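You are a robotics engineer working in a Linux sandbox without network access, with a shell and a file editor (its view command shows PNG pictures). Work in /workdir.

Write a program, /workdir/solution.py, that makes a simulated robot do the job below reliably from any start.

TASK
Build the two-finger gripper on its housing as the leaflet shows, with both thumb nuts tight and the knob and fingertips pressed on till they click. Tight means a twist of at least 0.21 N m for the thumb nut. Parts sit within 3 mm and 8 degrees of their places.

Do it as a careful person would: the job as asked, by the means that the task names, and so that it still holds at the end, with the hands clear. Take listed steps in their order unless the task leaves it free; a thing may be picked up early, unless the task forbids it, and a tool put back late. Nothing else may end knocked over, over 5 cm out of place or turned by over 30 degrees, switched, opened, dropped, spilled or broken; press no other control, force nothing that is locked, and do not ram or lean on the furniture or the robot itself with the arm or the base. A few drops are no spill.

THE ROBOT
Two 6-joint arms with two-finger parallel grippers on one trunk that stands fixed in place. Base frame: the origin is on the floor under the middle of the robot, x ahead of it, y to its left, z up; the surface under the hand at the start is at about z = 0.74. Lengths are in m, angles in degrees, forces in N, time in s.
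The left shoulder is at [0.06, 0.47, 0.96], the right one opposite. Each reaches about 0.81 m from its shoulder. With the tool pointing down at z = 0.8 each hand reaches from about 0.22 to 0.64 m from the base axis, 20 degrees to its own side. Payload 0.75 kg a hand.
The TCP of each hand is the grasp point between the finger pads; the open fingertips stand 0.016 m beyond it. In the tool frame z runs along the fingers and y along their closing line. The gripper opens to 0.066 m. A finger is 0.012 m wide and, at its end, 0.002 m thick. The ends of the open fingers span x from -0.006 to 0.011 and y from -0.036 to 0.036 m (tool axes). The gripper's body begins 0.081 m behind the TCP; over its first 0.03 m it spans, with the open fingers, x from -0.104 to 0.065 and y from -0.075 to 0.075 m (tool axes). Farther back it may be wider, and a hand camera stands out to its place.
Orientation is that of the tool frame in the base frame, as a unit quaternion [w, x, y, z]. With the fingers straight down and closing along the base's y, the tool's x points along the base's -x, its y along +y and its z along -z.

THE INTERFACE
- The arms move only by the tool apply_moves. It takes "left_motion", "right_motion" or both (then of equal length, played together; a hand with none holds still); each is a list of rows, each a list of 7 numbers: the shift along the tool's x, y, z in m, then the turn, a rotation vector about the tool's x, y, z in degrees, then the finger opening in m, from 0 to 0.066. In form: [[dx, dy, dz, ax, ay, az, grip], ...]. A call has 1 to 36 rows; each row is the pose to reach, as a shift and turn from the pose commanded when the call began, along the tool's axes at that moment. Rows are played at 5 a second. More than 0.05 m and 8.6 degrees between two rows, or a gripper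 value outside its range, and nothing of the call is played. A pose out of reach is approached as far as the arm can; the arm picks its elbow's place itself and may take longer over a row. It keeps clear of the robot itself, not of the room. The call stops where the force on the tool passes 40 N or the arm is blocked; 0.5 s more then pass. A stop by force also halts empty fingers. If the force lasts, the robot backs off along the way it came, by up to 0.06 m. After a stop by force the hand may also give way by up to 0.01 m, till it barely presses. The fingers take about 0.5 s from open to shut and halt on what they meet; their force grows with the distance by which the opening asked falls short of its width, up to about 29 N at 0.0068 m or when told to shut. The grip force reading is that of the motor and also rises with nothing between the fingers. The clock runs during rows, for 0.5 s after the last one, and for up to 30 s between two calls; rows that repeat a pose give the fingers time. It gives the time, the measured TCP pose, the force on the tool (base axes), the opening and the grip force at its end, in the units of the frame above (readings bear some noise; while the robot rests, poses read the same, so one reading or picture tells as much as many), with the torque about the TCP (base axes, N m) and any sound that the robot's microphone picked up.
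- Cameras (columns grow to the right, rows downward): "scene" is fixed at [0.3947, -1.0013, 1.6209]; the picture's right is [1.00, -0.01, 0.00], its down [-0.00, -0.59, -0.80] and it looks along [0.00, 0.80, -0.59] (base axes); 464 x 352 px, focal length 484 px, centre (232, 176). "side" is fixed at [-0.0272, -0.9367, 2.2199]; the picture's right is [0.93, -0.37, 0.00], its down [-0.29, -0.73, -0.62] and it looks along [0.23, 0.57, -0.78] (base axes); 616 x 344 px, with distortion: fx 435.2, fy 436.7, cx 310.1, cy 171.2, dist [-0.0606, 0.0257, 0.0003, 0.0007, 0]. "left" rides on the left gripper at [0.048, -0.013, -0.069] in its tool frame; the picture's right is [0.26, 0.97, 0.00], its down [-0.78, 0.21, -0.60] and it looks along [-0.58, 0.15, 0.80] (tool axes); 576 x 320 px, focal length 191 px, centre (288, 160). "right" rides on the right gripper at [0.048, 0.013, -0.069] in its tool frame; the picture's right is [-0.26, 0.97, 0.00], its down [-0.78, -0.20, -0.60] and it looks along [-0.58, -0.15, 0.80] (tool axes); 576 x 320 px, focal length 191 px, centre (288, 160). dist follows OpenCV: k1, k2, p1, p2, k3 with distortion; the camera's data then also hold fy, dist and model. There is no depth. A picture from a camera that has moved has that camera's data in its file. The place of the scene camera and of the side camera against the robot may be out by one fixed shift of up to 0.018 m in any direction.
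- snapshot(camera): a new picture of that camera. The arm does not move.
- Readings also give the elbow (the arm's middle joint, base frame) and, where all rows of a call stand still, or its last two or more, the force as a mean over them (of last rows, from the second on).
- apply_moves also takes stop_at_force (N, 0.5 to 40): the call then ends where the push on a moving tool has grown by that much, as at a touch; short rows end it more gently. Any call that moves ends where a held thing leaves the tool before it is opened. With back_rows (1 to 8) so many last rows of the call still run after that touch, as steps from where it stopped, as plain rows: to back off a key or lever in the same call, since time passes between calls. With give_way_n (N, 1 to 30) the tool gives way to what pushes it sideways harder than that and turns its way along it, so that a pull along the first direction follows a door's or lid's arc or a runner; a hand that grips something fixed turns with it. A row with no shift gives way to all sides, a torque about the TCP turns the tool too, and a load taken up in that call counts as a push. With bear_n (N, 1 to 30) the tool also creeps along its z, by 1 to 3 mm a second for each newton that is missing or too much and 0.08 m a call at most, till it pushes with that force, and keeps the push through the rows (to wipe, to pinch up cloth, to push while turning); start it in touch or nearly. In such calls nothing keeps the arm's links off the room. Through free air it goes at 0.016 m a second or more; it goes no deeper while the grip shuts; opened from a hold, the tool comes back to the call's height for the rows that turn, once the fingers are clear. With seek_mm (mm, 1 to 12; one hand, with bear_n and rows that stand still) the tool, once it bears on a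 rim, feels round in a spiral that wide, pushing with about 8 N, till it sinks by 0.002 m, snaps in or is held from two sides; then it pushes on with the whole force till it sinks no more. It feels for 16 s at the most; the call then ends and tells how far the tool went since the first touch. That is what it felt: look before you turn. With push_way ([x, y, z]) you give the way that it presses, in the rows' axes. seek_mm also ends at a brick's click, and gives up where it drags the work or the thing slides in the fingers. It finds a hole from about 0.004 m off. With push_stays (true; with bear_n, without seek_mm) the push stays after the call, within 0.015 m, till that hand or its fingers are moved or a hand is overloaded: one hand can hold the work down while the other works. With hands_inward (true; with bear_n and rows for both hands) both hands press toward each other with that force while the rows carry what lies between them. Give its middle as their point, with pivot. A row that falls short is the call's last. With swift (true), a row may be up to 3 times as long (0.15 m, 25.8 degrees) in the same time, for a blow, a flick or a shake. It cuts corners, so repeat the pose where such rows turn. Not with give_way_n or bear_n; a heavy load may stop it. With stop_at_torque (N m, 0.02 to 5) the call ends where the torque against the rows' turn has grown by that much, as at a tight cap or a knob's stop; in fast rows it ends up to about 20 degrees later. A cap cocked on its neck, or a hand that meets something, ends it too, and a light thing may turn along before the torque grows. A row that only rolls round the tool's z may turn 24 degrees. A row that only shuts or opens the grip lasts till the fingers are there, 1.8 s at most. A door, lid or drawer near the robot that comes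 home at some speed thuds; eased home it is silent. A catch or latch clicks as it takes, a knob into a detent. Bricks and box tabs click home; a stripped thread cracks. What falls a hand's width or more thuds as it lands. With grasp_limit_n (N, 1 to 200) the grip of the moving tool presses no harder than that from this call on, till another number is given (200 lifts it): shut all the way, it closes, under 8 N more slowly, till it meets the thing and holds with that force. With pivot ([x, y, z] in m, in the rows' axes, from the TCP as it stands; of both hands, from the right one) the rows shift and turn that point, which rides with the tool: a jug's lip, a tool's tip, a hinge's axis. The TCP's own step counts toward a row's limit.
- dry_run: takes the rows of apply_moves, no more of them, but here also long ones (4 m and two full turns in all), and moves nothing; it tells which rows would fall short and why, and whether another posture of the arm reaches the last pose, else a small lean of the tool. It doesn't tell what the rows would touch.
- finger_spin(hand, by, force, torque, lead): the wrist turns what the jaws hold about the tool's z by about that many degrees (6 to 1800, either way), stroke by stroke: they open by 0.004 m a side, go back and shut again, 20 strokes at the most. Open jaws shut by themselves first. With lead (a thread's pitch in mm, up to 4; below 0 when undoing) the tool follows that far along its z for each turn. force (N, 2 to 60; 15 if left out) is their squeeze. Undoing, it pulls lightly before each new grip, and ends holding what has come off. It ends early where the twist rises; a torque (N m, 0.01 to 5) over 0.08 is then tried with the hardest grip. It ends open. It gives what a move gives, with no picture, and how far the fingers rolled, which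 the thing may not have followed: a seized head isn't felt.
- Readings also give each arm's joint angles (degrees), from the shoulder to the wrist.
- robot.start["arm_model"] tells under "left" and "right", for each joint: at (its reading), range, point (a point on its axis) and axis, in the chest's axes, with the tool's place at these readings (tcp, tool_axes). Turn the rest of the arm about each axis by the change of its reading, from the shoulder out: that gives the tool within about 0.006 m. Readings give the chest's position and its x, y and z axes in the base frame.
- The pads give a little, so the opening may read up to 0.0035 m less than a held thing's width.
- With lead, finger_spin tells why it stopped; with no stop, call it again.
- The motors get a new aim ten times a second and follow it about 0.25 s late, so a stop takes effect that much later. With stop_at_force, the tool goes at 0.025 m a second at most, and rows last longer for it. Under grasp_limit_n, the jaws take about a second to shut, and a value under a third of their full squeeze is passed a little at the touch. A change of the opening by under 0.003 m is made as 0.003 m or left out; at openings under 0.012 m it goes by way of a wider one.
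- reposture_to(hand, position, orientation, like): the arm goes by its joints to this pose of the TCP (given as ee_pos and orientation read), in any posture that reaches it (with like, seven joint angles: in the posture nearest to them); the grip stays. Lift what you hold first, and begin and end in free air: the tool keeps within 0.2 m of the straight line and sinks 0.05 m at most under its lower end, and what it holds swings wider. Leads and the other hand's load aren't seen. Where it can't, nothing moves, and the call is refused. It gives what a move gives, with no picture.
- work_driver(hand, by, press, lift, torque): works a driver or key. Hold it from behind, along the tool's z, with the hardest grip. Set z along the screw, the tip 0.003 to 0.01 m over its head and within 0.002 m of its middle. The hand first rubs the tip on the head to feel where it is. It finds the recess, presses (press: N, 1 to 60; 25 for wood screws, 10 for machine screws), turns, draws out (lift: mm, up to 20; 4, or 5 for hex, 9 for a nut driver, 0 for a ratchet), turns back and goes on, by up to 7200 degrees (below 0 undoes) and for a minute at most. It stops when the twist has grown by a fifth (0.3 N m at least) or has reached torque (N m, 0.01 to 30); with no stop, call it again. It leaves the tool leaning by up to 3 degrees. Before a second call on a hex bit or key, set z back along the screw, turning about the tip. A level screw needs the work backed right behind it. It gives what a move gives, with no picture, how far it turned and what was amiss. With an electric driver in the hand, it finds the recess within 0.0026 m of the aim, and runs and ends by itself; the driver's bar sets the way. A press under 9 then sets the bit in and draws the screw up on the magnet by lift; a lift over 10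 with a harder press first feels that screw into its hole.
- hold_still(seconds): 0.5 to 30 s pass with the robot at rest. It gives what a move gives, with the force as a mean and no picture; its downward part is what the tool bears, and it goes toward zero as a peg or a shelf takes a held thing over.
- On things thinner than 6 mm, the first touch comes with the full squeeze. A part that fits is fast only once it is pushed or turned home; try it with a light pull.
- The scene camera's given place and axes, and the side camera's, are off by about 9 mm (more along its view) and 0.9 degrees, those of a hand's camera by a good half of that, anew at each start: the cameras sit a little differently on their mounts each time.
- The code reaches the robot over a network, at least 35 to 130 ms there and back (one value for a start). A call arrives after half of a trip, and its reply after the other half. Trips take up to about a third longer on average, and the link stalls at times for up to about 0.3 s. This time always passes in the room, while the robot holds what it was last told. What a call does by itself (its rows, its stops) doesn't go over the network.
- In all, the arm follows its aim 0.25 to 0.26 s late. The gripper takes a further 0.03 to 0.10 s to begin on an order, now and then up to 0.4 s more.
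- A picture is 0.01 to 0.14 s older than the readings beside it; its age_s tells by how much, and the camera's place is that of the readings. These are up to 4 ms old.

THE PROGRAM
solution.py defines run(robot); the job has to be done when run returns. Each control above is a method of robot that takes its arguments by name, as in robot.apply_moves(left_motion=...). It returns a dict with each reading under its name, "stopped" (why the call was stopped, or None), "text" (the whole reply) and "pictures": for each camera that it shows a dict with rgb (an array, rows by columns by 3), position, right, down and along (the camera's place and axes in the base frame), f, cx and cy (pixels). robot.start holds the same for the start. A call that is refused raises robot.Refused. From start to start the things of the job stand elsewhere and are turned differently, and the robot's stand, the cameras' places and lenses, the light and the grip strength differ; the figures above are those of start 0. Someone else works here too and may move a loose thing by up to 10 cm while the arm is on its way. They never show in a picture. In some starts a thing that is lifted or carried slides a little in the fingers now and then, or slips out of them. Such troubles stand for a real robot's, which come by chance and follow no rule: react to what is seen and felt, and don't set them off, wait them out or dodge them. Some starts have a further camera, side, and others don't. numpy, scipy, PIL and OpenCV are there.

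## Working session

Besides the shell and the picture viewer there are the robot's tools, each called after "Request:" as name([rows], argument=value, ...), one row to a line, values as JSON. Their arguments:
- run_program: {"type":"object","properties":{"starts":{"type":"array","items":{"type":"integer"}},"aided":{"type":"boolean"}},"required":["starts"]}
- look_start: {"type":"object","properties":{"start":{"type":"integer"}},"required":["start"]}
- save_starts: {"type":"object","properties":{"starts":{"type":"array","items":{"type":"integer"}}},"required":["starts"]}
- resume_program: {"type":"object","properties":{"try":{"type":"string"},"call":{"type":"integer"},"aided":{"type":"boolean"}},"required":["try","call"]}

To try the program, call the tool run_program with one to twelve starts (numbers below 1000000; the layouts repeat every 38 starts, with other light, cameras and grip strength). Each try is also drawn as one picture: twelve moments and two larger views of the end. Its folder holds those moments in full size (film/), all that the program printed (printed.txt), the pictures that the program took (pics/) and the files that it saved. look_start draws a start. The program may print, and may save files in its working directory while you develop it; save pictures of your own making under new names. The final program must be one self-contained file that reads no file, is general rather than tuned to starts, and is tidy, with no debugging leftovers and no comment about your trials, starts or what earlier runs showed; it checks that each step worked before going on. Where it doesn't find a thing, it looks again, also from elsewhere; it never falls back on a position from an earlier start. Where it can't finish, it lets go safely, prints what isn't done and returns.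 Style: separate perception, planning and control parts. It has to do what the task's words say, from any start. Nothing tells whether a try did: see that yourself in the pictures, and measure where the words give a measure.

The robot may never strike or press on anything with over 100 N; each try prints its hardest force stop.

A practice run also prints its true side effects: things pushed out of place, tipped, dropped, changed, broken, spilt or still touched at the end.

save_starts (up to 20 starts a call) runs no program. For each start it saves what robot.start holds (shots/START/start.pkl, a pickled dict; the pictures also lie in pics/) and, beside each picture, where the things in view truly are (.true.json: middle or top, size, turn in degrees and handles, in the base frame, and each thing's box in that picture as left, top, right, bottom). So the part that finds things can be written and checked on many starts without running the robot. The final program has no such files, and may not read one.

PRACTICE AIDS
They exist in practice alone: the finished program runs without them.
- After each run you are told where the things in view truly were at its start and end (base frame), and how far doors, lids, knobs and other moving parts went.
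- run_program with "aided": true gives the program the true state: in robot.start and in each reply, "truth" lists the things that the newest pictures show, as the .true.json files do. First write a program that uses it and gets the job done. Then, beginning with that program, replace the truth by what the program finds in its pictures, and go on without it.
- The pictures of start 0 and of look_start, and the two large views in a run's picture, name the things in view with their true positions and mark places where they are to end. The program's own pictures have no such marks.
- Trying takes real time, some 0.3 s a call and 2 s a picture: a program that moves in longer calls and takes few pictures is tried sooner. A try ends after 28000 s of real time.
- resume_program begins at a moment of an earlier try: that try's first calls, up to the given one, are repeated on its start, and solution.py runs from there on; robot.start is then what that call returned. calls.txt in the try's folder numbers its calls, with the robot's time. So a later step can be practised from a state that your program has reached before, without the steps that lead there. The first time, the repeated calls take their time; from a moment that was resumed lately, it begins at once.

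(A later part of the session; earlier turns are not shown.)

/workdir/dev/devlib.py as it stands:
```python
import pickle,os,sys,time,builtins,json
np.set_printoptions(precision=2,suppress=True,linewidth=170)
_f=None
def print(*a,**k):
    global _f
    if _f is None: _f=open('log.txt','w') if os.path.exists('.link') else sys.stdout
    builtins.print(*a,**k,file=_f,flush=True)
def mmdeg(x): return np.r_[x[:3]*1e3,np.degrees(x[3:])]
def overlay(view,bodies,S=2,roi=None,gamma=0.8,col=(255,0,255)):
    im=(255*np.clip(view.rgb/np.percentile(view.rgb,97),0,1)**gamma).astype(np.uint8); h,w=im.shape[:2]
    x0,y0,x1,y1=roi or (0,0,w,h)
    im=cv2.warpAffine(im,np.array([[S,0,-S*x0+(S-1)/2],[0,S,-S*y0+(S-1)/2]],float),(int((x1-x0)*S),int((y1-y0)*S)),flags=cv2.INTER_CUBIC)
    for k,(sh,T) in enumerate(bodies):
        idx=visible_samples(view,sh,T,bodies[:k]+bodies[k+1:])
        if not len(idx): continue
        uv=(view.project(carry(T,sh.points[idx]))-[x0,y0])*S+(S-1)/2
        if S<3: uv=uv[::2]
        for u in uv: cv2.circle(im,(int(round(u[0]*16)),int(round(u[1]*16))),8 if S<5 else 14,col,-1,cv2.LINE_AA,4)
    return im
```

```bash
cd /workdir; cat src/h_control.py; tail -n 22 runs/036_start35/calls.txt | cut -c1-260; ls runs/036_start35 runs/036_start35/pics | head -80 | tr '\n' ' '
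```

```text
# ======================================================================================
# Control: one arm
# ======================================================================================

class Slack:
    """How far an arm's joints rest from their aims: a sag, a friction band round it and a tremor (degrees)."""

    TREMOR, TREMOR_TRAVEL = spread(0.55, 0.14), 4 * MM
    DOUBT = np.array([0.03, 0.15, 0.12, 0.05, 0.08, 0.05])

    def __init__(self, side):
        self.side = side
        self.x = np.zeros(18)
        self.P = np.diag(np.r_[self.DOUBT, 0.6 * self.DOUBT, np.full(6, 0.2)] ** 2)

    def band(self, q):
        out = np.hypot(*(forward(self.side, q)[:2, 3] - SHOULDERS[self.side][:2]))
        return (np.array([0, 0.1 + 2.7 * out, 0.22, 0, 0.18, 0]) + self.x[:6],
                np.maximum(np.array([0.16, 0.5 + 1.35 * out, 0.42, 0.15, 0.18, 0.17]) + self.x[6:12], 0.05))

    def tremor(self, q):
        J = jacobian(self.side, q, forward(self.side, q)[:3, 3])
        M = np.degrees(np.linalg.solve(J.T @ J + 1e-5 * np.eye(6), J.T * self.TREMOR))
        return M @ M.T

    def lasting(self, aims):
        """The share of the present tremor that outlasts a move through these aims."""
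        travel = np.linalg.norm(np.diff(forward(self.side, aims)[:, :3, 3], axis=0), axis=1).sum()
        return max(1 - travel / self.TREMOR_TRAVEL, 0.0)

    def loosen(self, share):
        self.P[range(6), range(6)] += (share * self.DOUBT) ** 2

    def move(self, aims):
        keep = self.lasting(aims)
        F = np.r_[np.ones(12), np.full(6, keep)]
        self.x, self.P = F * self.x, self.P * np.outer(F, F)
        self.P[12:, 12:] += (1 - keep ** 2) * self.tremor(aims[-1])
        self.loosen(np.sqrt(min(0.01 + np.abs(aims[-1] - aims[0])[:3].sum() / 80, 0.5)))

    def learn(self, q, aim, ways):
        """Takes in where the joints came to rest; ways tells how each turned last, 0 for not at all."""
        sag, half = self.band(q)
        off = q - aim - sag - self.x[12:]
        ways = np.where(ways != 0, ways, -np.sign(off) * (np.abs(off) > half))
        used = np.flatnonzero(ways)
        A = np.hstack([np.eye(6), -np.diag(ways), np.eye(6)])[used]
        gain = self.P @ A.T @ np.linalg.inv(A @ self.P @ A.T + 0.05 ** 2 * np.eye(len(used)))
        self.x = self.x + gain @ (off + ways * half)[used]
        self.P = self.P - gain @ A @ self.P


class Arm:
    """Moves one arm by its joints, allowing for their slack and for the calibration that the scene keeps."""

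    STIFFNESS = np.array([300.0, 230.0, 290.0, 125.0, 125.0, 125.0])  # N m for each radian

    def __init__(self, robot, side):
        self.robot, self.side, self.slack = robot, side, Slack(side)
        self.signs = np.array([1, 1, 1, 1, 1, 1]) if side == "right" else np.array([-1, 1, 1, -1, 1, -1])
        self.offsets, self.flex, self.clicks = np.zeros(6), np.zeros(6), 0
        self.read(robot.start)
        self.mount = inverse(self.read_pose) @ picture_pose(robot.start["pictures"][side])
        self.aim, self.anchored, self.grip = self.q.copy(), False, min(self.opening, FULL_OPENING)

    def read(self, reply):
        def value(name):
            return np.array(reply[f"{self.side}_{name}"], float)

        w, x, y, z = value("orientation")
        self.read_pose = frame(value("ee_pos"), Rotation.from_quat([x, y, z, w]).as_matrix())
        q, tcp = value("joint angles")[[0, 1, 3, 4, 5, 6]] * self.signs, self.read_pose[:3, 3]
        J = jacobian(self.side, q, tcp)[:3] * np.radians(1)
        self.q = q + J.T @ np.linalg.solve(J @ J.T + np.eye(3) * (1.5 * MM) ** 2, tcp - forward(self.side, q)[:3, 3])
        self.force, self.moment = value("contact_force"), value("moment")
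        self.opening, self.reply = float(value("opening")), reply
        self.clicks += any("heard" in line and ("snap" in line or "click" in line) for line in reply.get("text", "").splitlines())

    def corrected(self, q, read_pose):
        return forward(self.side, q + self.offsets) @ inverse(forward(self.side, q)) @ read_pose

    def pose(self):
        return self.corrected(self.q, self.read_pose)

    def joints_for(self, T):
        return backward(self.side, T) - self.offsets

    def error(self, goal, point):
        """The twist that takes the tool to goal, about a point given in the tool's frame."""
        pose = self.pose()
        return twist_between(pose, goal, carry(pose, point))

    def look(self):
        return View(self.robot.snapshot(camera=self.side)["pictures"][self.side], self)

    def anchor(self):
        """Makes the commanded pose a known one, so that rows can be reckoned from it. For free air only."""
        T = forward(self.side, self.q - self.slack.band(self.q)[0])
        x, y, z, w = Rotation.from_matrix(T[:3, :3]).as_quat().tolist()
        try:
            self.read(self.robot.reposture_to(hand=self.side, position=T[:3, 3].tolist(), orientation=[w, x, y, z]))
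        except self.robot.Refused:
            return
        self.aim, self.anchored = backward(self.side, T), True

    def play(self, aims, grip=None, **options):
        """Sends joint aims as rows. False where the robot stopped or fell short."""
        self.grip = self.grip if grip is None else float(np.clip(grip, 0, FULL_OPENING))
        for first in range(0, len(aims), 36):
            part = np.array(aims[first:first + 36])
            steps = inverse(forward(self.side, self.aim)) @ forward(self.side, part)
            rows = [[*T[:3, 3].tolist(), *np.degrees(turn_of(T)).tolist(), self.grip] for T in steps]
            try:
                reply = self.robot.apply_moves(**{self.side + "_motion": rows}, **options)
            except self.robot.Refused:
                note('REFUSED', rows) #D
                return False
            self.read(reply)
            self.slack.move(np.vstack([self.aim, part]))
            self.aim = part[-1]
            if reply["stopped"] or "commanded pose is now" in reply["text"] or "out of reach" in reply["text"]:
                self._guess_aim(0.75)
                return False
        return True

    def _guess_aim(self, sag_share, lead=0.0):
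        """Reckons the aim from the readings, after a call in which the robot has changed it."""
        self.aim, self.anchored = self.q - sag_share * self.slack.band(self.q)[0] + lead, False
        self.slack.loosen(1.5)

    def _rows_to(self, start, end, swift):
        a, b = forward(self.side, np.array([start, end]))
        size = max(np.linalg.norm(b[:3, 3] - a[:3, 3]) / 0.047, np.degrees(np.linalg.norm(turn_of(inverse(a) @ b))) / 8.2)
        count = int(size / (3 if swift else 1)) + 1
        return [start + (end - start) * (k + 1) / count for k in range(count)]

    def follow(self, path, grip=None, rest=0, free=True, **options):
        """Goes through joint postures, each aim leading by the slack of the way that its joint turns."""
        tremor = np.sqrt(np.diag(self.slack.tremor(path[-1])))
        aims, aim, last, run = [], self.aim, self.q.copy(), np.zeros(6)
        for q in path:
            sag, half = self.slack.band(q)
            step = q - last
            lead = np.clip(step / (0.6 * tremor), -1, 1)
            lead[1] = np.sign(step[1]) if abs(step[1]) > 0.04 else np.clip((aim - q + sag)[1] / half[1], -1, 1)
            aim = q - sag + lead * half
            aim = aim - self.slack.x[12:] * self.slack.lasting(np.array([self.aim, aim]))
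            aim[2] = max(aim[2], JOINT_LOW[2] + 4)
            aims += self._rows_to(aims[-1] if aims else self.aim, aim, options.get("swift"))
            run = np.where(run * step > 0, run + step, np.where(np.abs(lead) == 1, step, 0))
            last = np.where(np.abs(lead) == 1, q, last)
        before = self.q
        done = self.play(aims + [aim] * rest, grip, **options)
        if done and free:
            gone = self.q - before if len(path) == 1 else run / 10
            self.slack.learn(self.q, self.aim, np.where((np.abs(lead) == 1) & (gone * lead > 0.07), lead, 0))
        return done

    def line(self, goal, step):
        """Postures along the straight line to a pose."""
        start = self.pose()
        twist = twist_between(start, goal, start[:3, 3])
        count = int(max(np.linalg.norm(twist[:3]) / step, np.degrees(np.linalg.norm(twist[3:])) / (step * 400))) + 1
        drift = self.q - self.joints_for(start)
        return [self.joints_for(twisted(start, twist * (k + 1) / count, start[:3, 3])) + drift for k in range(count)]

    def glide(self, goal, step=8 * MM, **options):
        return self.follow(self.line(goal, step), **options)

    def step(self, goal, **options):
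        return self.follow(self.line(goal, 1.0), **options)

    def softness(self, point):
        """How far a point of the tool gives for each newton that pushes it up, and the joints with it."""
        levers = jacobian(self.side, self.q, carry(self.pose(), point))[2]
        return levers @ (levers / self.STIFFNESS), np.degrees(levers / self.STIFFNESS)

    def bear(self, goal, point, force):
        """Aims at a pose, and beyond it so that a point of the tool pushes straight down with that force."""
        return self.follow([self.line(goal, 1.0)[-1] - force * self.softness(point)[1]], free=False)

    def trim(self, goal, point, allowed):
        """The posture that puts a point of the tool within allowed of goal, sparing the joints with most slack."""
        J = jacobian(self.side, self.q + self.offsets, carry(self.pose(), point)) * np.radians(1) / allowed[:, None]
        error = self.error(goal, point) / allowed
        for still in ([1, 2], [1], []):
            used = [k for k in range(6) if k not in still]
            change = np.zeros(6)
            change[used] = np.linalg.solve(J[:, used].T @ J[:, used] + 0.5 * np.eye(len(used)), J[:, used].T @ error)
            if np.abs(J @ change - error).max() < 0.7:
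                break
        return self.q + change

    def settle(self, goal, allowed, point=PAD, tries=6):
        """Trims the tool in free air until it is within allowed of goal."""
        for _ in range(tries):
            if (np.abs(self.error(goal, point)) < allowed).all():
                return True
            self.follow([self.trim(goal, point, allowed)])
        return bool((np.abs(self.error(goal, point)) < allowed).all())

    def set_grip(self, opening):
        done = self.play([self.aim] * 2, opening, grasp_limit_n=200)
        self.slack.loosen(1)
        return done

    def seek(self, force, width):
        """Pushes straight down with that force and feels for the opening within width (mm)."""
        way = -self.pose()[2, :3]
        if self.play([self.aim] * 2, bear_n=force, seek_mm=width, push_way=way.tolist()):
            self._guess_aim(1.0, self.slack.band(self.q)[1] * np.eye(6)[1] - force * self.softness(PAD)[1])

    def roll(self, degrees, pace, **options):
        """Turns the last joint alone, by up to pace degrees a row."""
        count = int(np.ceil(abs(degrees) / pace - 1e-6))
        return self.play([self.aim + np.eye(6)[5] * degrees * (k + 1) / count for k in range(count)], **options)
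53 52.7 s apply_moves
54 52.8 s snapshot
55 54.7 s apply_moves
56 54.8 s snapshot
57 61.4 s apply_moves
58 61.6 s snapshot
59 63.0 s apply_moves
60 63.2 s snapshot
61 64.6 s apply_moves
62 64.7 s snapshot
63 71.3 s apply_moves
64 74.7 s apply_moves
65 74.8 s snapshot
66 77.1 s apply_moves
67 77.2 s snapshot
68 79.5 s apply_moves
69 79.6 s snapshot
70 112.6 s apply_moves
71 112.8 s snapshot
72 113.6 s apply_moves
73 114.5 s reposture_to
74 116.7 s apply_moves
runs/036_start35: calls.txt film film.png pics printed.txt solution.py  runs/036_start35/pics: 000_left.json 000_left.png 000_right.json 000_right.png 000_scene.json 000_scene.png 000_side.json 000_side.png 006_left.json 006_left.png 008_left.json 008_left.png 010_left.json 010_left.png 013_left.json 013_left.png 015_left.json 015_left.png 017_left.json 017_left.png 020_left.json 020_left.png 022_left.json 022_left.png 024_left.json 024_left.png 027_left.json 027_left.png 029_left.json 029_left.png 031_left.json 031_left.png 034_left.json 034_left.png 038_right.json 038_right.png 040_right.json 040_right.png 042_right.json 042_right.png 045_right.json 045_right.png 047_right.json 047_right.png 049_right.json 049_right.png 052_right.json 052_right.png 054_right.json 054_right.png 056_right.json 056_right.png 059_right.json 059_right.png 061_right.json 061_right.png 063_right.json 063_right.png 066_right.json 066_right.png 069_right.json 069_right.png 071_right.json 071_right.png 073_right.json 073_right.png 077_left.json 077_left.png 080_left.json 080_left.png 082_left.json 
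```

```bash
cd /workdir; cat src/f_finding.py
```

```text
# ======================================================================================
# Perception: finding things
# ======================================================================================

# Ranges of brightness, red over green and blue over green, all as logarithms against the table's wood.
COLOURS = {
    "black": ((-9, -0.2, -0.25), (-0.8, 0.2, 0.28)), "blue": ((-0.8, -0.7, 0.3), (0.2, -0.35, 0.7)),
    "brass": ((-1.4, 0.08, -1.6), (0.2, 0.33, -0.25)), "green": ((-1.9, -0.9, -0.9), (-0.4, -0.14, 0.03)),
    "navy": ((-1.6, -0.4, 0.36), (-0.3, 0.05, 1.2)), "orange": ((-1.1, 0.38, -1.2), (0.0, 0.66, -0.2)),
    "red": ((-1.3, 0.55, -0.2), (-0.1, 1.3, 0.25)), "slate": ((-1.4, -0.26, 0.18), (-0.35, -0.09, 0.38)),
    "steel": ((-0.85, -0.2, -0.08), (0.5, 0.04, 0.28)), "white": ((-0.15, -0.19, 0.07), (0.6, -0.06, 0.26))}
COLOUR_BLUR = np.array([0.15, 0.04, 0.05], np.float32)
WHOLE_TABLE = (0.17, 0.74, -0.62, 0.62)
ON_PEG = spread([0.5, 0.5, 0.2], [0.3, 0.3, 0.01])


def around(place, reach):
    """The region of the table within reach of a place."""
    return max(place[0] - reach, WHOLE_TABLE[0]), place[0] + reach, place[1] - reach, place[1] + reach


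def silhouette(view, bodies, grow):
    """The pixels that bodies cover, and those within grow of them."""
    mask = np.zeros(view.size[::-1], np.uint8)
    for shape, T in bodies:
        for solid in shape.solids:
            corners = carry(T, solid.corners)
            corners = corners[(corners - view.eye) @ view.T[:3, 2] > 2 * MM]
            if len(corners) > 2:
                cv2.fillConvexPoly(mask, cv2.convexHull(np.clip(view.project(corners), -2e4, 2e4).round().astype(np.int32)), 1)
    return cv2.dilate(mask, np.ones((2 * grow + 1,) * 2, np.uint8)) > 0


class Clues:
    """A view's colours against the table's and its edges, wherever nothing known explains them."""

    def __init__(self, view):
        self.view = view
        rgb = cv2.GaussianBlur(view.rgb.astype(np.float32), (0, 0), 0.7)
        red, green, blue = np.moveaxis(rgb, 2, 0)
        warm = (red > 1.15 * blue) & (green > 1.04 * blue) & (red > 0.5 * np.percentile(red[::4, ::4], 80))
        logs = np.log((rgb / (np.median(rgb[warm], 0) if warm.any() else np.float32(200)) + 0.1) / 1.1)
        hues = np.dstack([logs.mean(2), logs[..., 0] - logs[..., 1], logs[..., 2] - logs[..., 1]]).astype(np.float32)
        wooden = np.exp(-0.5 * ((hues / np.float32([0.35, 0.05, 0.07])) ** 2).sum(2))
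        level = cv2.GaussianBlur(hues * wooden[..., None], (0, 0), 12) / (cv2.GaussianBlur(wooden, (0, 0), 12)[..., None] + 0.01)
        off = np.maximum(np.abs(hues - level) - np.float32([0.05, 0.01, 0.02]), 0) / np.float32([0.13, 0.025, 0.04])
        self.hues = packed(np.dstack([hues, np.exp(-0.5 * (off ** 2).sum(2))]))
        gx, gy = (cv2.Sobel(view.tones / np.float32(4000), cv2.CV_32F, *order) / 8 for order in ((1, 0), (0, 1)))
        tensor = np.dstack([(gx * gx).sum(2), (gx * gy).sum(2), (gy * gy).sum(2)])
        energy = tensor[..., :1] + tensor[..., 2:]
        self.edges = packed(1.3 * tensor / (energy + 0.25 * cv2.dilate(energy, np.ones((5, 5)))[..., None] + 0.024 ** 2))
        self.jaws = silhouette(view, view.jaws(), 5)
        self.explain([], None)

    def explain(self, bodies, table):
        """Leaves open what is neither one of the bodies nor beyond the table's bounds."""
        closed = self.jaws | silhouette(self.view, bodies, 1)
        if table:
            x, y, _ = np.moveaxis(self.view.on_level(np.indices(self.view.size).T, TABLE), 2, 0)
            closed |= (x < table[0]) | (x > table[1]) | (y < table[2]) | (y > table[3])
        self.open = packed(~closed)

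    def colour(self, pixels, names):
        """From 1 where pixels have the named colours to -1 where they have not."""
        hues = sample(self.hues, pixels)
        low, high = (np.array([COLOURS[name][k] for name in names], np.float32) for k in (0, 1))
        within = np.exp(-0.5 * (((hues[..., :3] - np.clip(hues[..., :3], low, high)) / COLOUR_BLUR) ** 2).sum(-1))
        return within * (2 - 1.4 * hues[..., 3]) - 1

    def rate(self, shape, T, shifts):
        """For a shape at T moved by each shift: the evidence of its edges, that of its colours, and how much of it shows."""
        view, eye = self.view, carry(inverse(T), self.view.eye)
        chosen = np.flatnonzero(shape.outline(eye)[0])
        chosen = chosen[::len(chosen) // 160 + 1]
        chosen = chosen[~shape.hides(eye, shape.points[chosen])]
        faces, names, angle = shape.surface(eye, 50)
        if not len(chosen) or not len(faces):
            return np.zeros((3, len(shifts)))
        points = carry(T, shape.points[chosen])
        along = view.project(points + 0.1 * shape.steps[chosen] @ T[:3, :3].T) - view.project(points)
        lengths, (tx, ty) = np.linalg.norm(along, axis=1), unit(along).T
        pixels = view.project(points + shifts[:, None])
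        edges = (sample(self.edges, pixels) * np.c_[ty * ty - 0.4 * tx * tx, -2.8 * tx * ty, tx * tx - 0.4 * ty * ty]).sum(2)
        edges = (edges * sample(self.open, pixels)) @ lengths / (lengths.sum() + 1e-9)
        pixels = view.project(carry(T, faces) + shifts[:, None])
        shown = sample(self.open, pixels)
        size = view.focal * np.sqrt(angle * len(faces))
        return size * np.array([edges, (self.colour(pixels, names) * shown).mean(1), shown.mean(1)])


class Sighting:
    """A pose at which pictures show a kind of thing, and how well they do."""

    def __init__(self, shape, pose, evidence, clues):
        self.pose, self.middle, self.clues = pose, carry(pose, shape.middle), clues
        self.score = merit(evidence)
        self.edges, self.colour = evidence[:2] / (evidence[2] + 6)
        quality = self.score / (evidence[2] + 6)
        self.likely = self.edges > 0.24 and quality > 0.24 and self.score > 6
        self.certain = self.edges > 0.3 and quality > 0.35 and self.score > 16


def merit(evidence):
    edges, colour, shown = evidence
    return edges + 0.35 * colour - 0.22 * shown


def level_grid(x0, x1, y0, y1, pitch):
    x, y = np.meshgrid(np.arange(x0, x1 + 1e-9, pitch), np.arange(y0, y1 + 1e-9, pitch), indexing="ij")
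    return np.dstack([x, y, 0 * x])


def likely_places(shape, rest, all_clues, region):
    """Places in a region of the table, those first at which the pictures have most of a shape's colour."""
    pitch, corners = 4 * MM, carry(rest, shape.corners)
    grid, height = level_grid(*region, pitch) + TABLE * UP, min(corners[:, 2].max(), 0.055)
    names = shape.surface(shape.middle + [0.1, 0.1, 0.3], 50)[1]
    name = "steel" if names.count("steel") > 0.7 * len(names) else max(sorted(set(names) - {"steel"}), key=names.count)
    total, weight = np.zeros(grid.shape[:2]), np.zeros(grid.shape[:2])
    for clues in all_clues:
        for share in (0.25, 0.7):
            pixels = clues.view.project(grid + share * height * UP)
            shown = sample(clues.open, pixels) * np.minimum(0.25 / np.linalg.norm(grid - clues.view.eye, axis=2), 1) ** 3
            value = np.maximum(clues.colour(pixels, [name]), 0)
            if name == "steel":
                value = (value + sample(clues.edges, pixels)[..., ::2].sum(2)) / 2
            total, weight = total + shown * value, weight + shown
    width = np.ptp(corners[:, :2], axis=0).max()
    heat = cv2.GaussianBlur(total / (weight + 1), (0, 0), width / 4.5 / pitch)
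    heat -= 0.7 * cv2.GaussianBlur(heat, (0, 0), (width / 2 + 8 * MM) / pitch)
    peaks = np.argwhere((heat >= cv2.dilate(heat, np.ones((7, 7)))) & (heat > 0.01))
    return [grid[i, j] for i, j in sorted(peaks, key=lambda p: -heat[tuple(p)])]


def best_clues(all_clues, point, count=5):
    """The views that show a point best."""
    def worth(clues):
        ring = clues.view.project(point + disc(40, 0, sides=8) * MM)
        return sample(clues.open, ring[None]).mean() / max(np.linalg.norm(point - clues.view.eye), 0.2) ** 2

    return [c for c in sorted(all_clues, key=worth, reverse=True)[:count] if worth(c) > 1.5]


def search(shape, rest, period, clues, place, radius):
    """The best pose of a shape that rests on the table within radius of a place, turned any way."""
    corners = carry(rest, shape.corners)
    centred = frame(np.r_[-(corners.min(0) + corners.max(0))[:2] / 2, 0]) @ rest
    reach = np.ptp(corners[:, :2], axis=0).max() / 2

    def best(yaws, about, span, pitch, count=1):
        shifts = level_grid(-span, span, -span, span, pitch).reshape(-1, 3)
        results = []
        for yaw in yaws:
            evidence = sum(c.rate(shape, about_z(yaw, about) @ centred, shifts) for c in clues)
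            merits = merit(evidence)
            results += [(merits[k], yaw, about + shifts[k], evidence[:, k]) for k in np.argsort(-merits)[:count]]
        return sorted(results, key=lambda r: -r[0])

    def apart(a, b):
        return abs(wrap(a[1] - b[1], period or 360)) > 2.1 * step or np.linalg.norm(a[2] - b[2]) > 3.1 * pitch

    pitch, large = max(reach / 16, 1.6 * MM), reach > 0.05
    step = min(np.degrees(2 * pitch / reach), period / 3) if period else 0
    starts = []
    for result in best(np.arange(0, period, step) if period else [0], place, radius, pitch, 12 if large else 1):
        if len(starts) < (10 if large else 3) and all(apart(result, other) for other in starts):
            starts.append(result)
    finals = []
    for _, yaw, about, _ in starts:
        for share in (0.4, 0.15):
            final = best(yaw + step * share * np.arange(-1, 2) if period else [0], about, 4 * pitch * share, pitch * share)[0]
            _, yaw, about, _ = final
        finals.append(final)
    _, yaw, about, evidence = max(finals, key=lambda r: r[0])
    return Sighting(shape, about_z(yaw, about) @ centred, evidence, clues)


def sightings(shape, period, all_clues, region, rest=np.eye(4), views=5, places=10):
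    """Where in a region the pictures show a shape, the best first."""
    found = []
    apart = np.ptp(carry(rest, shape.corners)[:, :2], axis=0).max() / 2 + 6 * MM
    for place in likely_places(shape, rest, all_clues, region)[:places]:
        clues = best_clues(all_clues, place + 0.01 * UP, views)
        if clues and all(np.linalg.norm((s.middle - place)[:2]) > apart for s in found if s.likely):
            radius = 8 * MM + 0.4 * shape.radius
            found.append(search(shape, rest, period, clues, place, radius))
            if found[-1].likely and np.abs(found[-1].middle - place)[:2].max() > 0.7 * radius:
                again = search(shape, rest, period, clues, np.r_[found[-1].middle[:2], TABLE], radius)
                found[-1] = max(found[-1], again, key=lambda s: s.score)
            if found[-1].certain and found[-1].edges > 0.44:
                break
    return sorted(found, key=lambda s: -s.score)


@functools.cache
def toppled(kind):
    """The poses in which a part may rest on the table once it has fallen over."""
    solids, corners, poses = kind.shape.solids, kind.shape.corners, []
    centre = np.average([s.middle for s in solids], 0, [np.ptp(s.corners, axis=0).prod() for s in solids])
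    for yaw in np.arange(0, max(kind.period, 1), 90) if kind.grips and kind is not WASHER else ():
        R = axis_turn(1, np.arange(60, 121)) @ axis_turn(2, yaw)
        height = ((centre - corners) @ R[:, 2].T).max(0)
        for k in 1 + np.flatnonzero((height[1:-1] < height[:-2]) & (height[1:-1] < height[2:])):
            poses.append(frame(-(corners @ R[k, 2]).min() * UP, R[k]))
    return poses


def bare_table(all_clues):
    """A grid on the table, and how surely the pictures show bare wood at its points: at best, and on average."""
    grid = level_grid(0.1, 0.9, -0.75, 0.75, 4 * MM) + TABLE * UP
    wood, shown = [], []
    for clues in all_clues:
        near, pixels = np.linalg.norm(grid - clues.view.eye, axis=2) < 0.5, clues.view.project(grid)
        wood.append(near * sample(clues.hues[..., 3] * ~clues.jaws, pixels))
        shown.append(near * sample(packed(~clues.jaws), pixels))
    return grid, np.max(wood, 0), np.sum(wood, 0) / (np.sum(shown, 0) + 0.01)


def table_bounds(grid, wood):
    """The table's edges, as met on the way out from its middle. An edge in the platform's shadow is taken to lie under it."""
    x, y = grid[:, 0, 0], grid[0, :, 1]
    near = x[(np.median(wood[:, np.abs(y) < 0.45], 1) < 0.6) & (x < 0.32)].max(initial=0) + 8 * MM
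    off = np.median(wood[np.abs(x - 0.45) < 0.15], 0) < 0.4
    return (near if near > 0.2 else 0.175, 0.8,
            y[off & (y < -0.55)].max(initial=-0.75) + 0.01, y[off & (y > 0.55)].min(initial=0.75) - 0.01)


def leaflet_pose(grid, wood):
    """The middle of the leaflet's lower edge: bare wood before and beside it, none behind."""
    pitch, half = grid[1, 0, 0] - grid[0, 0, 0], LEAFLET_WIDTH * MM / 2
    local = level_grid(-0.1, 0.1, -0.28, 0.28, pitch)
    best = -np.inf, None
    for yaw in np.arange(-25, 25.1, 1.0):
        x, y, _ = np.moveaxis(local @ about_z(yaw)[:3, :3], 2, 0)
        pattern = ((x > -0.015) & (x < 0.06) & (np.abs(y) < half + 0.015)) * np.where((x > 0) & (np.abs(y) < half), -1, 1)
        fit = cv2.filter2D(wood - 0.5, -1, pattern.astype(np.float32), borderType=cv2.BORDER_CONSTANT)
        fit[(grid[..., 0] < 0.45) | (grid[..., 0] > 0.78)] = -np.inf
        best = max(best, (fit.max(), about_z(yaw, grid.reshape(-1, 3)[fit.argmax()])), key=lambda b: b[0])
    return best[1]


class Survey:
    """Finds things in a set of views and enters them in the scene."""

    def __init__(self, scene):
        self.scene, self.clues = scene, []

    def add(self, views):
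        self.clues += [Clues(view) for view in views]
        self.register()

    def register(self):
        """Sets each view's pose by the things that it shows."""
        for clues in self.clues:
            before = self.scene.state()
            self.scene.observe(clues.view, self.scene.in_view(clues.view, 0.35))
            self.scene.restore(before)
        self.explain()

    def explain(self):
        for clues in self.clues:
            clues.explain(self.scene.bodies(clues.view) + self.scene.fixtures, self.scene.table)

    def enter(self, thing, sighting, arms=None, views=3):
        """Enters a thing where it was sighted, unless its edges fail to fit the pictures closely. Tells whether it did."""
        scene, first = self.scene, sighting.clues[0].view
        looks = [clues.view for arm in arms or sorted(scene.arms, key=lambda a: a is not first.arm)
                 for clues in best_clues([c for c in self.clues if c.view.arm is arm], sighting.pose[:3, 3], views)]
        before, poses = scene.state(), [view.tool for view in looks]
        scene.sight(thing, sighting.pose, first)
        return self.verify(thing, looks, FAIR + 0.06 - 0.04 * thing.searches * sighting.likely, before, poses)

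    def verify(self, thing, looks, least, before, poses):
        """Keeps a thing just entered if its edges fit these views well enough; else goes back to the state and poses before."""
        fits = [self.scene.observe(view, [thing])[thing] for view in looks]
        quality = sum(fit.quality * fit.seen ** 2 for fit in fits) / (sum(fit.seen ** 2 for fit in fits) + 20)
        note('  enter', thing.kind.name, '%.2f' % quality, *['%.2f/%d' % (f.quality, f.seen) for f in fits]) if quality < 0.55 or thing.kind is WASHER else 0 #D
        self.quality = quality #D
        if quality < least:
            self.scene.restore(before)
            for view, tool in zip(looks, poses):
                view.refresh(tool)
        if thing.shape.radius > 0.05:
            self.register()
        self.explain()
        return not thing.lost

    def find_on_pegs(self, washer, holder):
        """Enters a washer on a free peg of the holder, if the pictures show it there."""
        for peg in PEGS:
            place = carry(holder.pose(), peg[:3, 3])
            free = all(t is holder or t.gone() or np.linalg.norm(t.middle() - place) > 0.015 for t in self.scene.things)
            if washer.lost and free:
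                looks = [c.view for c in self.clues if c.view.contains(c.view.project(place), 15)]
                looks = sorted(looks, key=lambda view: np.linalg.norm(view.eye - place))[:4]
                before, poses = self.scene.state(), [view.tool for view in looks]
                self.scene.put(washer, holder, peg, ON_PEG)
                self.verify(washer, looks, SURE, before, poses)

    def locate(self, housing):
        """Finds the housing, by the arm that sees it best."""
        found = sightings(housing.shape, 360, self.clues, (0.25, 0.62, -0.35, 0.35), views=1)
        return any(self.enter(housing, s, [s.clues[0].view.arm], 6) for s in found if s.likely)

    def calibrate(self, housing, views):
        """Learns an arm's errors from its pictures of the housing."""
        for view in views:
            before, pose = self.scene.state(), housing.pose()
            if self.scene.observe(view, [housing])[housing].quality < SURE:
                self.scene.restore(before)
                view.refresh()
                seen = search(housing.shape, np.eye(4), 360, [Clues(view)], pose[:3, 3], 45 * MM)
                if seen.likely:
                    half_turns = round(yaw_of(inverse(pose) @ seen.pose) / 180)
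                    self.scene.align(housing, seen.pose @ about_z(180 * half_turns), view, spread(4, 2))
                note('  aligned', seen.likely, mmdeg(twist_between(pose, seen.pose, pose[:3, 3]))) #D
                self.scene.observe(view, [housing])
        self.add(views)

    def lay_out(self, housing):
        """Finds which way round the housing stands, the table's bounds and the leaflet."""
        housing.lost, place = True, housing.pose()[:3, 3]
        self.explain()
        again = search(housing.shape, np.eye(4), 360, best_clues(self.clues, place), place, 5 * MM)
        if abs(yaw_of(inverse(again.pose) @ housing.local)) > 90:
            housing.local = housing.local @ about_z(180)
        housing.lost = False
        grid, best, mean = bare_table(self.clues)
        self.scene.table = table_bounds(grid, mean)
        self.scene.fixtures[1:] = [(LEAFLET, leaflet_pose(grid, best))]
        self.explain()

    def candidates(self, thing, region):
        """Sightings of a thing, the best first. A part that was seen before may have toppled since."""
        found = sightings(self.scene.with_load(thing), thing.kind.period, self.clues, region)
        for rest in toppled(thing.kind) if thing.was_seen() else ():
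            found += sightings(thing.shape, 360, self.clues, region, rest, places=4)
        return sorted(found, key=lambda s: -s.score)
```

```bash
cd /workdir; cat > solution.py <<'E'
def run(robot):
    print(robot.start["text"])
E
ls runs/036_start35/pics | tail -8; cat runs/036_start35/pics/$(ls runs/036_start35/pics | grep json | tail -1); cat dev/mk.sh
```

```text
077_left.json
077_left.png
080_left.json
080_left.png
082_left.json
082_left.png
085_left.json
085_left.png
{"position": [0.1875, 0.3569, 0.9438], "right": [-0.9599, 0.2767, -0.0446], "down": [0.1977, 0.7813, 0.592], "along": [0.1986, 0.5595, -0.8047], "f": 191.3, "cx": 288.0, "cy": 160.0, "age_s": 0.028}#!/bin/bash
# usage: mk.sh ["extra python"] -> solution.py (dev build);  mk.sh final -> clean build
cd /workdir
if [ "$1" = final ]; then cat src/[a-z]*.py | grep -v '#D$' > solution.py
else (cat src/[a-z]*.py; grep -v -E '^(_f=None|def print|    global _f|    if _f is None|    builtins.print)' dev/devlib.py; cat dev/hooks.py; echo "$1") > solution.py; fi
python3 -c "compile(open('solution.py').read(),'s','exec')"
```

Request:
resume_program(try="036_start35", call=72, aided=true)

```text
start 35: the program ran to its end; ended at 114 s after 0 calls; force stops 0; side effects: none; picture: runs/038_start35/film.png
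truly, at the start (base frame, m): gripper housing middle [0.388, 0.148, 0.792], turned -105.0 degrees; motor middle [0.508, 0.134, 0.772], turned 0.0 degrees; driver board middle [0.2, 0.404, 0.756], turned -78.0 degrees; capacitor middle [0.51, 0.184, 0.756], turned -57.0 degrees; rack guide middle [0.315, 0.491, 0.755], turned -143.0 degrees; gripper cover middle [0.511, 0.345, 0.744], turned 140.0 degrees; pinion middle [0.201, 0.095, 0.76], turned -71.0 degrees; guide bush middle [0.429, -0.202, 0.748], turned 28.0 degrees; dowel pin middle [0.56, 0.156, 0.753], turned -114.0 degrees; toothed rack middle [0.259, -0.228, 0.76], turned 166.0 degrees; thick washer middle [0.277, 0.149, 0.766], turned -89.0 degrees; gripper finger middle [0.263, 0.04, 0.772], turned -164.0 degrees; dowel pin middle [0.371, -0.147, 0.753], turned -96.0 degrees; toothed rack middle [0.563, -0.095, 0.76], turned -57.0 degrees; thick washer middle [0.278, 0.103, 0.766], turned -89.0 degrees; gripper finger middle [0.354, -0.028, 0.772], turned -35.0 degrees
truly, at the end (base frame, m): gripper housing middle [0.388, 0.148, 0.792], turned -105.0 degrees; motor middle [0.508, 0.134, 0.772], turned 0.0 degrees; driver board middle [0.2, 0.404, 0.756], turned -78.0 degrees; capacitor middle [0.51, 0.184, 0.756], turned -57.0 degrees; rack guide middle [0.315, 0.491, 0.755], turned -143.0 degrees; gripper cover middle [0.511, 0.345, 0.744], turned 140.0 degrees; pinion middle [0.201, 0.095, 0.76], turned -71.0 degrees; guide bush middle [0.429, -0.202, 0.748], turned 28.0 degrees; dowel pin middle [0.56, 0.156, 0.753], turned -114.0 degrees; toothed rack middle [0.259, -0.228, 0.76], turned 166.0 degrees; thick washer middle [0.277, 0.149, 0.766], turned -89.0 degrees; gripper finger middle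 [0.263, 0.04, 0.772], turned -164.0 degrees; dowel pin middle [0.371, -0.147, 0.753], turned -96.0 degrees; toothed rack middle [0.563, -0.095, 0.76], turned -57.0 degrees; thick washer middle [0.278, 0.103, 0.766], turned -89.0 degrees; gripper finger middle [0.354, -0.028, 0.772], turned -35.0 degrees
time: 113.6
left_ee_pos: [0.2035, 0.4023, 0.874]
left_orientation: [0.014, -0.491, 0.871, -0.018]
left_contact_force: [4.9, -3.4, -0.9]
left_moment: [0.1, 0.1, -0.03]
left_opening: 0.0661
left_grip_force: 0.1
left_joint angles: [25.3, -28.7, 0.0, 155.1, 0.0, 51.0, 84.1]
left_elbow: [-0.023, 0.5089, 1.2521]
left hand out of reach, approached as far as the arm can: row 1 (row 1: the arm would meet the robot's body; short by 0.0 m and 18.0 degrees)
right_ee_pos: [0.2987, -0.4782, 1.0341]
right_orientation: [0.094, 0.014, 0.995, -0.024]
right_contact_force: [1.5, -0.3, -0.5]
right_moment: [0.01, -0.03, -0.01]
right_opening: 0.0661
right_grip_force: 0.0
right_joint angles: [0.5, -29.9, 0.0, 123.7, -3.0, 75.6, 2.6]
right_elbow: [-0.0378, -0.4709, 1.25]
left joints allow a turn about the tool's z of: [0.0, -20.0]
chest position: [0.0001, 0.0001, 0.96]
chest axes: [[1.0, 0.0, 0.0], [0.0, 1.0, 0.0], [0.0, 0.0, 1.0]]
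```

```bash
cd /workdir; cat src/d_kinematics.py src/c_hand.py; grep -n "UNSEEN\|PLATFORM\|fixtures" src/*.py | head -20; grep -l "robot's body" runs/*/log.txt | head; cat dev/hooks.py
```

```text
# ======================================================================================
# Kinematics (joint angles in degrees, signed alike for both arms)
# ======================================================================================

TABLE = 0.74
SHOULDERS = {"left": np.array([0.06, 0.47, 0.96]), "right": np.array([0.06, -0.47, 0.96])}
UPPER_ARM, FOREARM, HAND_LENGTH = np.array([0.06, 0.0, 0.3]), 0.3, 0.1997
JOINT_LOW = np.array([-110.0, -95.0, 11.3, -165.0, 15.0, -170.0])
JOINT_HIGH = np.array([110.0, 67.0, 170.0, 165.0, 122.0, 170.0])
TOOL_DOWN = np.diag([-1.0, 1.0, -1.0])
FULL_OPENING = 0.066


def axis_turn(axis, degrees):
    a = np.radians(degrees)
    R = np.zeros(np.shape(a) + (3, 3))
    i, j = (axis + 1) % 3, (axis + 2) % 3
    R[..., axis, axis] = 1
    R[..., i, i] = R[..., j, j] = np.cos(a)
    R[..., j, i] = np.sin(a)
    R[..., i, j] = -np.sin(a)
    return R


def chain(side, q):
    """The tool's pose, and a point and the direction of each joint's axis. q may hold many postures."""
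    q = np.asarray(q, float)
    R, p = np.eye(3), np.broadcast_to(SHOULDERS[side], q.shape[:-1] + (3,))
    points, axes, links = [], [], (0 * UP, UPPER_ARM, FOREARM * UP, 0 * UP, 0 * UP, HAND_LENGTH * UP)
    for k, (axis, link) in enumerate(zip((2, 1, 1, 2, 1, 2), links)):
        R = R @ axis_turn(axis, q[..., k])
        points.append(p)
        axes.append(R[..., axis])
        p = p + R @ link
    T = np.zeros(q.shape[:-1] + (4, 4))
    T[..., :3, :3], T[..., :3, 3], T[..., 3, 3] = R, p, 1
    return T, np.stack(points, -2), np.stack(axes, -2)


def forward(side, q):
    return chain(side, q)[0]


def jacobian(side, q, centre):
    """Twist of the tool about centre for each radian of each joint."""
    _, points, axes = chain(side, q)
    return np.hstack([cross(axes, centre - points), axes]).T


def wrist_distance(side, T):
    return np.linalg.norm(T[..., :3, 3] - HAND_LENGTH * T[..., :3, 2] - SHOULDERS[side], axis=-1)


def backward(side, T):
    """Joint angles for a tool pose, elbow up. Out of reach, the arm stretches toward it."""
    w = T[..., :3, 3] - HAND_LENGTH * T[..., :3, 2] - SHOULDERS[side]
    upper, kink = np.linalg.norm(UPPER_ARM), np.arctan2(UPPER_ARM[0], UPPER_ARM[2])
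    bend = np.arccos(np.clip(((w ** 2).sum(-1) - upper ** 2 - FOREARM ** 2) / (2 * upper * FOREARM), -1, 1))
    waist = np.degrees(np.arctan2(w[..., 1], w[..., 0]))
    shoulder = np.degrees(np.arctan2(np.hypot(w[..., 0], w[..., 1]), w[..., 2]) - kink
                          - np.arctan2(FOREARM * np.sin(bend), upper + FOREARM * np.cos(bend)))
    elbow = np.degrees(bend + kink)
    M = np.swapaxes(axis_turn(2, waist) @ axis_turn(1, shoulder + elbow), -1, -2) @ T[..., :3, :3]
    wrist = np.degrees([np.arctan2(M[..., 1, 2], M[..., 0, 2]), np.arccos(np.clip(M[..., 2, 2], -1, 1)),
                        np.arctan2(M[..., 2, 1], -M[..., 2, 0])])
    return np.stack([waist, shoulder, elbow, *wrist], -1)


def leaning(heading, lean):
    """Orientation of a tool that points down and leans toward a heading; its fingers close level."""
    return axis_turn(2, heading) @ axis_turn(1, -np.asarray(lean, float)) @ TOOL_DOWN


def raised(T, height):
    return frame(UP * height) @ T


# ======================================================================================
# The robot's hand (tool axes, mm)
# ======================================================================================

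JAW_TIP = 16.0
PAD = np.array([3.7, 0.0, 11.0]) * MM
# Sections through a finger: z, then from and to in x, then from and to in y beyond the opening.
JAW_WEDGE = ((-30, -17.6, 18.0, 4.6, 22.0), (JAW_TIP, -1.1, 8.6, 0.0, 2.0))
JAW_ROOT = ((-80, -23, 16, 6, 29), (-53, -23, 23.8, 6, 31), (-46.5, -23, 25.5, 6, 31),
            (-40, -22, 23.5, 6, 31), (-33, -19, 15, 5.5, 29))
# Boxes round the rest of the hand: from and to in x, y and z.
HAND_BOXES = ((-24, 24, -76, 76, -112, -79), (-105, -50, -24, 24, -135, -79), (24, 66, -28, 28, -110, -62),
              (-26, 26, -60, 60, -80, -56), (-36, 36, -40, 40, -235, -112))


def jaw_shape(way):
    """A finger as pictures show it; only the long straight edges of its tapering end are searched for."""
    def loft(sections):
        return Solid("black", *[rect(x1 - x0, y1 - y0, z, (x0 + x1) / 2, way * (y0 + y1) / 2) for z, x0, x1, y0, y1 in sections])

    def marked(x, y, z):
        inner = way * y < (JAW_TIP - z) * 0.1 + 0.3
        return (z > -16) & np.where(x > 8, ~inner, inner)

    return Shape(loft(JAW_WEDGE), loft(JAW_ROOT), marked=marked)


JAW, OTHER_JAW = jaw_shape(1), jaw_shape(-1)


def box_points(x0, x1, y0, y1, z0, z1, spacing):
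    axes = [np.linspace(a, b, int(np.ceil((b - a) / spacing)) + 1) for a, b in ((x0, x1), (y0, y1), (z0, z1))]
    grid = np.stack(np.meshgrid(*axes), -1).reshape(-1, 3)
    return grid[((grid == grid.min(0)) | (grid == grid.max(0))).any(1)]


def jaw_points():
    points, table = [], np.array(JAW_ROOT + JAW_WEDGE, float)
    for z in np.r_[np.arange(JAW_TIP, -20, -4), np.arange(-22, -59, -6)]:
        x0, x1, y0, y1 = (np.interp(z, table[:, 0], table[:, k]) for k in range(1, 5))
        points.append(box_points(x0, x1, y0, y1, z, z, 4 if z > -20 else 7))
    return np.vstack(points) * MM


JAW_POINTS = jaw_points()
BODY_POINTS = np.vstack([box_points(*box, 14) for box in HAND_BOXES]) * MM
src/c_parts.py:80:PLATFORM = Shape(block("black", 100, 1100, 31, 95, 126), spacing=50)
src/c_parts.py:82:UNSEEN = Shape(block("white", 600, 1300, 0, 108, 480),
src/e_vision.py:187:        self.fixtures, self.table = [(PLATFORM, frame(TABLE * UP))], None
src/f_finding.py:264:            clues.explain(self.scene.bodies(clues.view) + self.scene.fixtures, self.scene.table)
src/f_finding.py:332:        self.scene.fixtures[1:] = [(LEAFLET, leaflet_pose(grid, best))]
src/i_cell.py:30:        bodies = self.scene.fixtures + self.scene.standing(but) + list(more)
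src/i_cell.py:32:            bodies.append((UNSEEN, frame(TABLE * UP)))
runs/008_start15/log.txt
runs/027_start7/log.txt
LOG=[]; CALLS=[0]; CHECK=[]; _nf=None
def note(*a):
    global _nf
    if _nf is None: _nf=open('log.txt','w') if os.path.exists('.link') else sys.stdout
    builtins.print(*a,file=_nf,flush=True)
def sound(r): return ' '.join(l for l in r['text'].split('\n') if not l.startswith(('time','left_','right_','chest','left joints','right joints','stops so far'))).replace('; the commanded pose is now the measured one','')
def record(cell,v,fits=None,T0=None):
    LOG.append(dict(tag=sys._getframe(2).f_code.co_name+'/'+sys._getframe(3).f_code.co_name,side=v.arm.side,call=CALLS[0],f=v.focal,T=v.T.copy(),tool=v.tool.copy(),q=v.q,g=v.opening,read=v.read_pose,reply={k:x for k,x in v.arm.reply.items() if k!='pictures'},pic={k:x for k,x in LASTPIC[0].items() if k!='rgb'},
        jpg=cv2.imencode('.webp',v.rgb,[cv2.IMWRITE_WEBP_QUALITY,101])[1],things=[(t.kind.name,t.pose(v),isinstance(t.parent,Arm)) for t in cell.scene.things if not t.gone()]))
    with open('log.pks','ab') as f: pickle.dump(LOG[-1],f)
    LOG[-1]=None
    if fits: note('  see #%d'%(len(LOG)-1),mmdeg(twist_between(T0,v.T,T0[:3,3]))[:3] if T0 is not None else '',' '.join('%s %.2f'%(t.kind.name[:8],f.quality) for t,f in fits.items() if f.seen>5 and isinstance(t,Thing) and (f.quality<.45 and (t.parent is None or t.kind is RACK) or isinstance(t.parent,Arm) or t.kind is HOUSING)))
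LASTPIC=[None]; BEGAN=time.time(); LIMIT=5000
class Counting:
    def __init__(s,r): s._r=r; s.start=r.start; s.Refused=r.Refused
    def __getattr__(s,n):
        f=getattr(s._r,n)
        def g(**k):
            if time.time()-BEGAN>LIMIT: raise TimeoutError('watchdog')
            CALLS[0]+=1; r=f(**k)
            if n=='snapshot': LASTPIC[0]=dict(r['pictures'][k['camera']],truth=r.get('truth'))
            elif 'heard' in r['text'] or r['stopped']: note('    [call %d] %s'%(CALLS[0],sound(r)[:160]))
            return r
        return g
def checkpoint(job):
    c=job.cell; sc=c.scene; ix=lambda p:None if p is None else p.side if isinstance(p,Arm) else sc.things.index(p)
    CHECK.append(dict(call=CALLS[0],done=len(job.done),placed={SEATS.index(s):ix(t) for s,t in job.placed.items()},parked=[a.side for a in c.parked],doubted=[ix(t) for t in c.doubted],P=sc.P.copy(),table=sc.table,leaf=sc.fixtures[1][1],
        things=[(ix(t.parent),{k:v for k,v in vars(t).items() if k not in('kind','shape','parent')}) for t in sc.things],
        arms={s:({k:v for k,v in vars(a).items() if k not in('robot','slack','reply')},a.slack.x.copy(),a.slack.P.copy(),sc.last_posture[a],{k:v for k,v in a.reply.items() if k!='pictures'}) for s,a in c.arms.items()},start=START[0]))
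    pickle.dump(CHECK,open('check.pkl','wb')); note('CHECKPOINT',len(job.done),'call',CALLS[0])
START=[None]
def revive(robot,ck):
    robot.start=ck['start']; job=Job(Cell(robot)); c=job.cell; sc=c.scene; CALLS[0]=ck['call']
    ob=lambda i:None if i is None else c.arms[i] if isinstance(i,str) else sc.things[i]
    for t,(p,d) in zip(sc.things,ck['things']): t.parent=ob(p); vars(t).update(d)
    for s,(d,x,P,lp,rep) in ck['arms'].items(): a=c.arms[s]; vars(a).update(d); a.slack.x,a.slack.P,sc.last_posture[a],a.reply=x,P,lp,rep
    sc.P,sc.table=ck['P'],ck['table']; sc.fixtures[1:]=[(LEAFLET,ck['leaf'])]; c.surveyed=True; c.parked={ob(s) for s in ck['parked']}; c.doubted={ob(i) for i in ck['doubted']}
    job.done=SEATS[:ck['done']]; job.placed={SEATS[k]:ob(i) for k,i in ck['placed'].items()}
    return job
RESUME=None; STOP=None
def run(robot):
    robot=Counting(robot); t0=time.time()
    if RESUME: job=revive(robot,[c for c in pickle.load(open('/workdir/runs/%s/check.pkl'%RESUME[0],'rb')) if c['done']==RESUME[1]][0])
    else: job=Job(Cell(robot))
    START[0]=dict(robot.start,pictures={s:dict(p,rgb=None) for s,p in robot.start['pictures'].items()}); pickle.dump(START[0],open('start.pkl','wb'))
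    if STOP: del SEATS[STOP:]
    try: job.build()
    except Exception as e:
        import traceback; note(traceback.format_exc()); builtins.print('FAILED at',len(job.done),repr(e))
    try: job.withdraw()
    except Exception: import traceback; note(traceback.format_exc())
    note('END',len(job.done),'real %.0f s, cpu %.0f s'%(time.time()-t0,time.process_time()))
```

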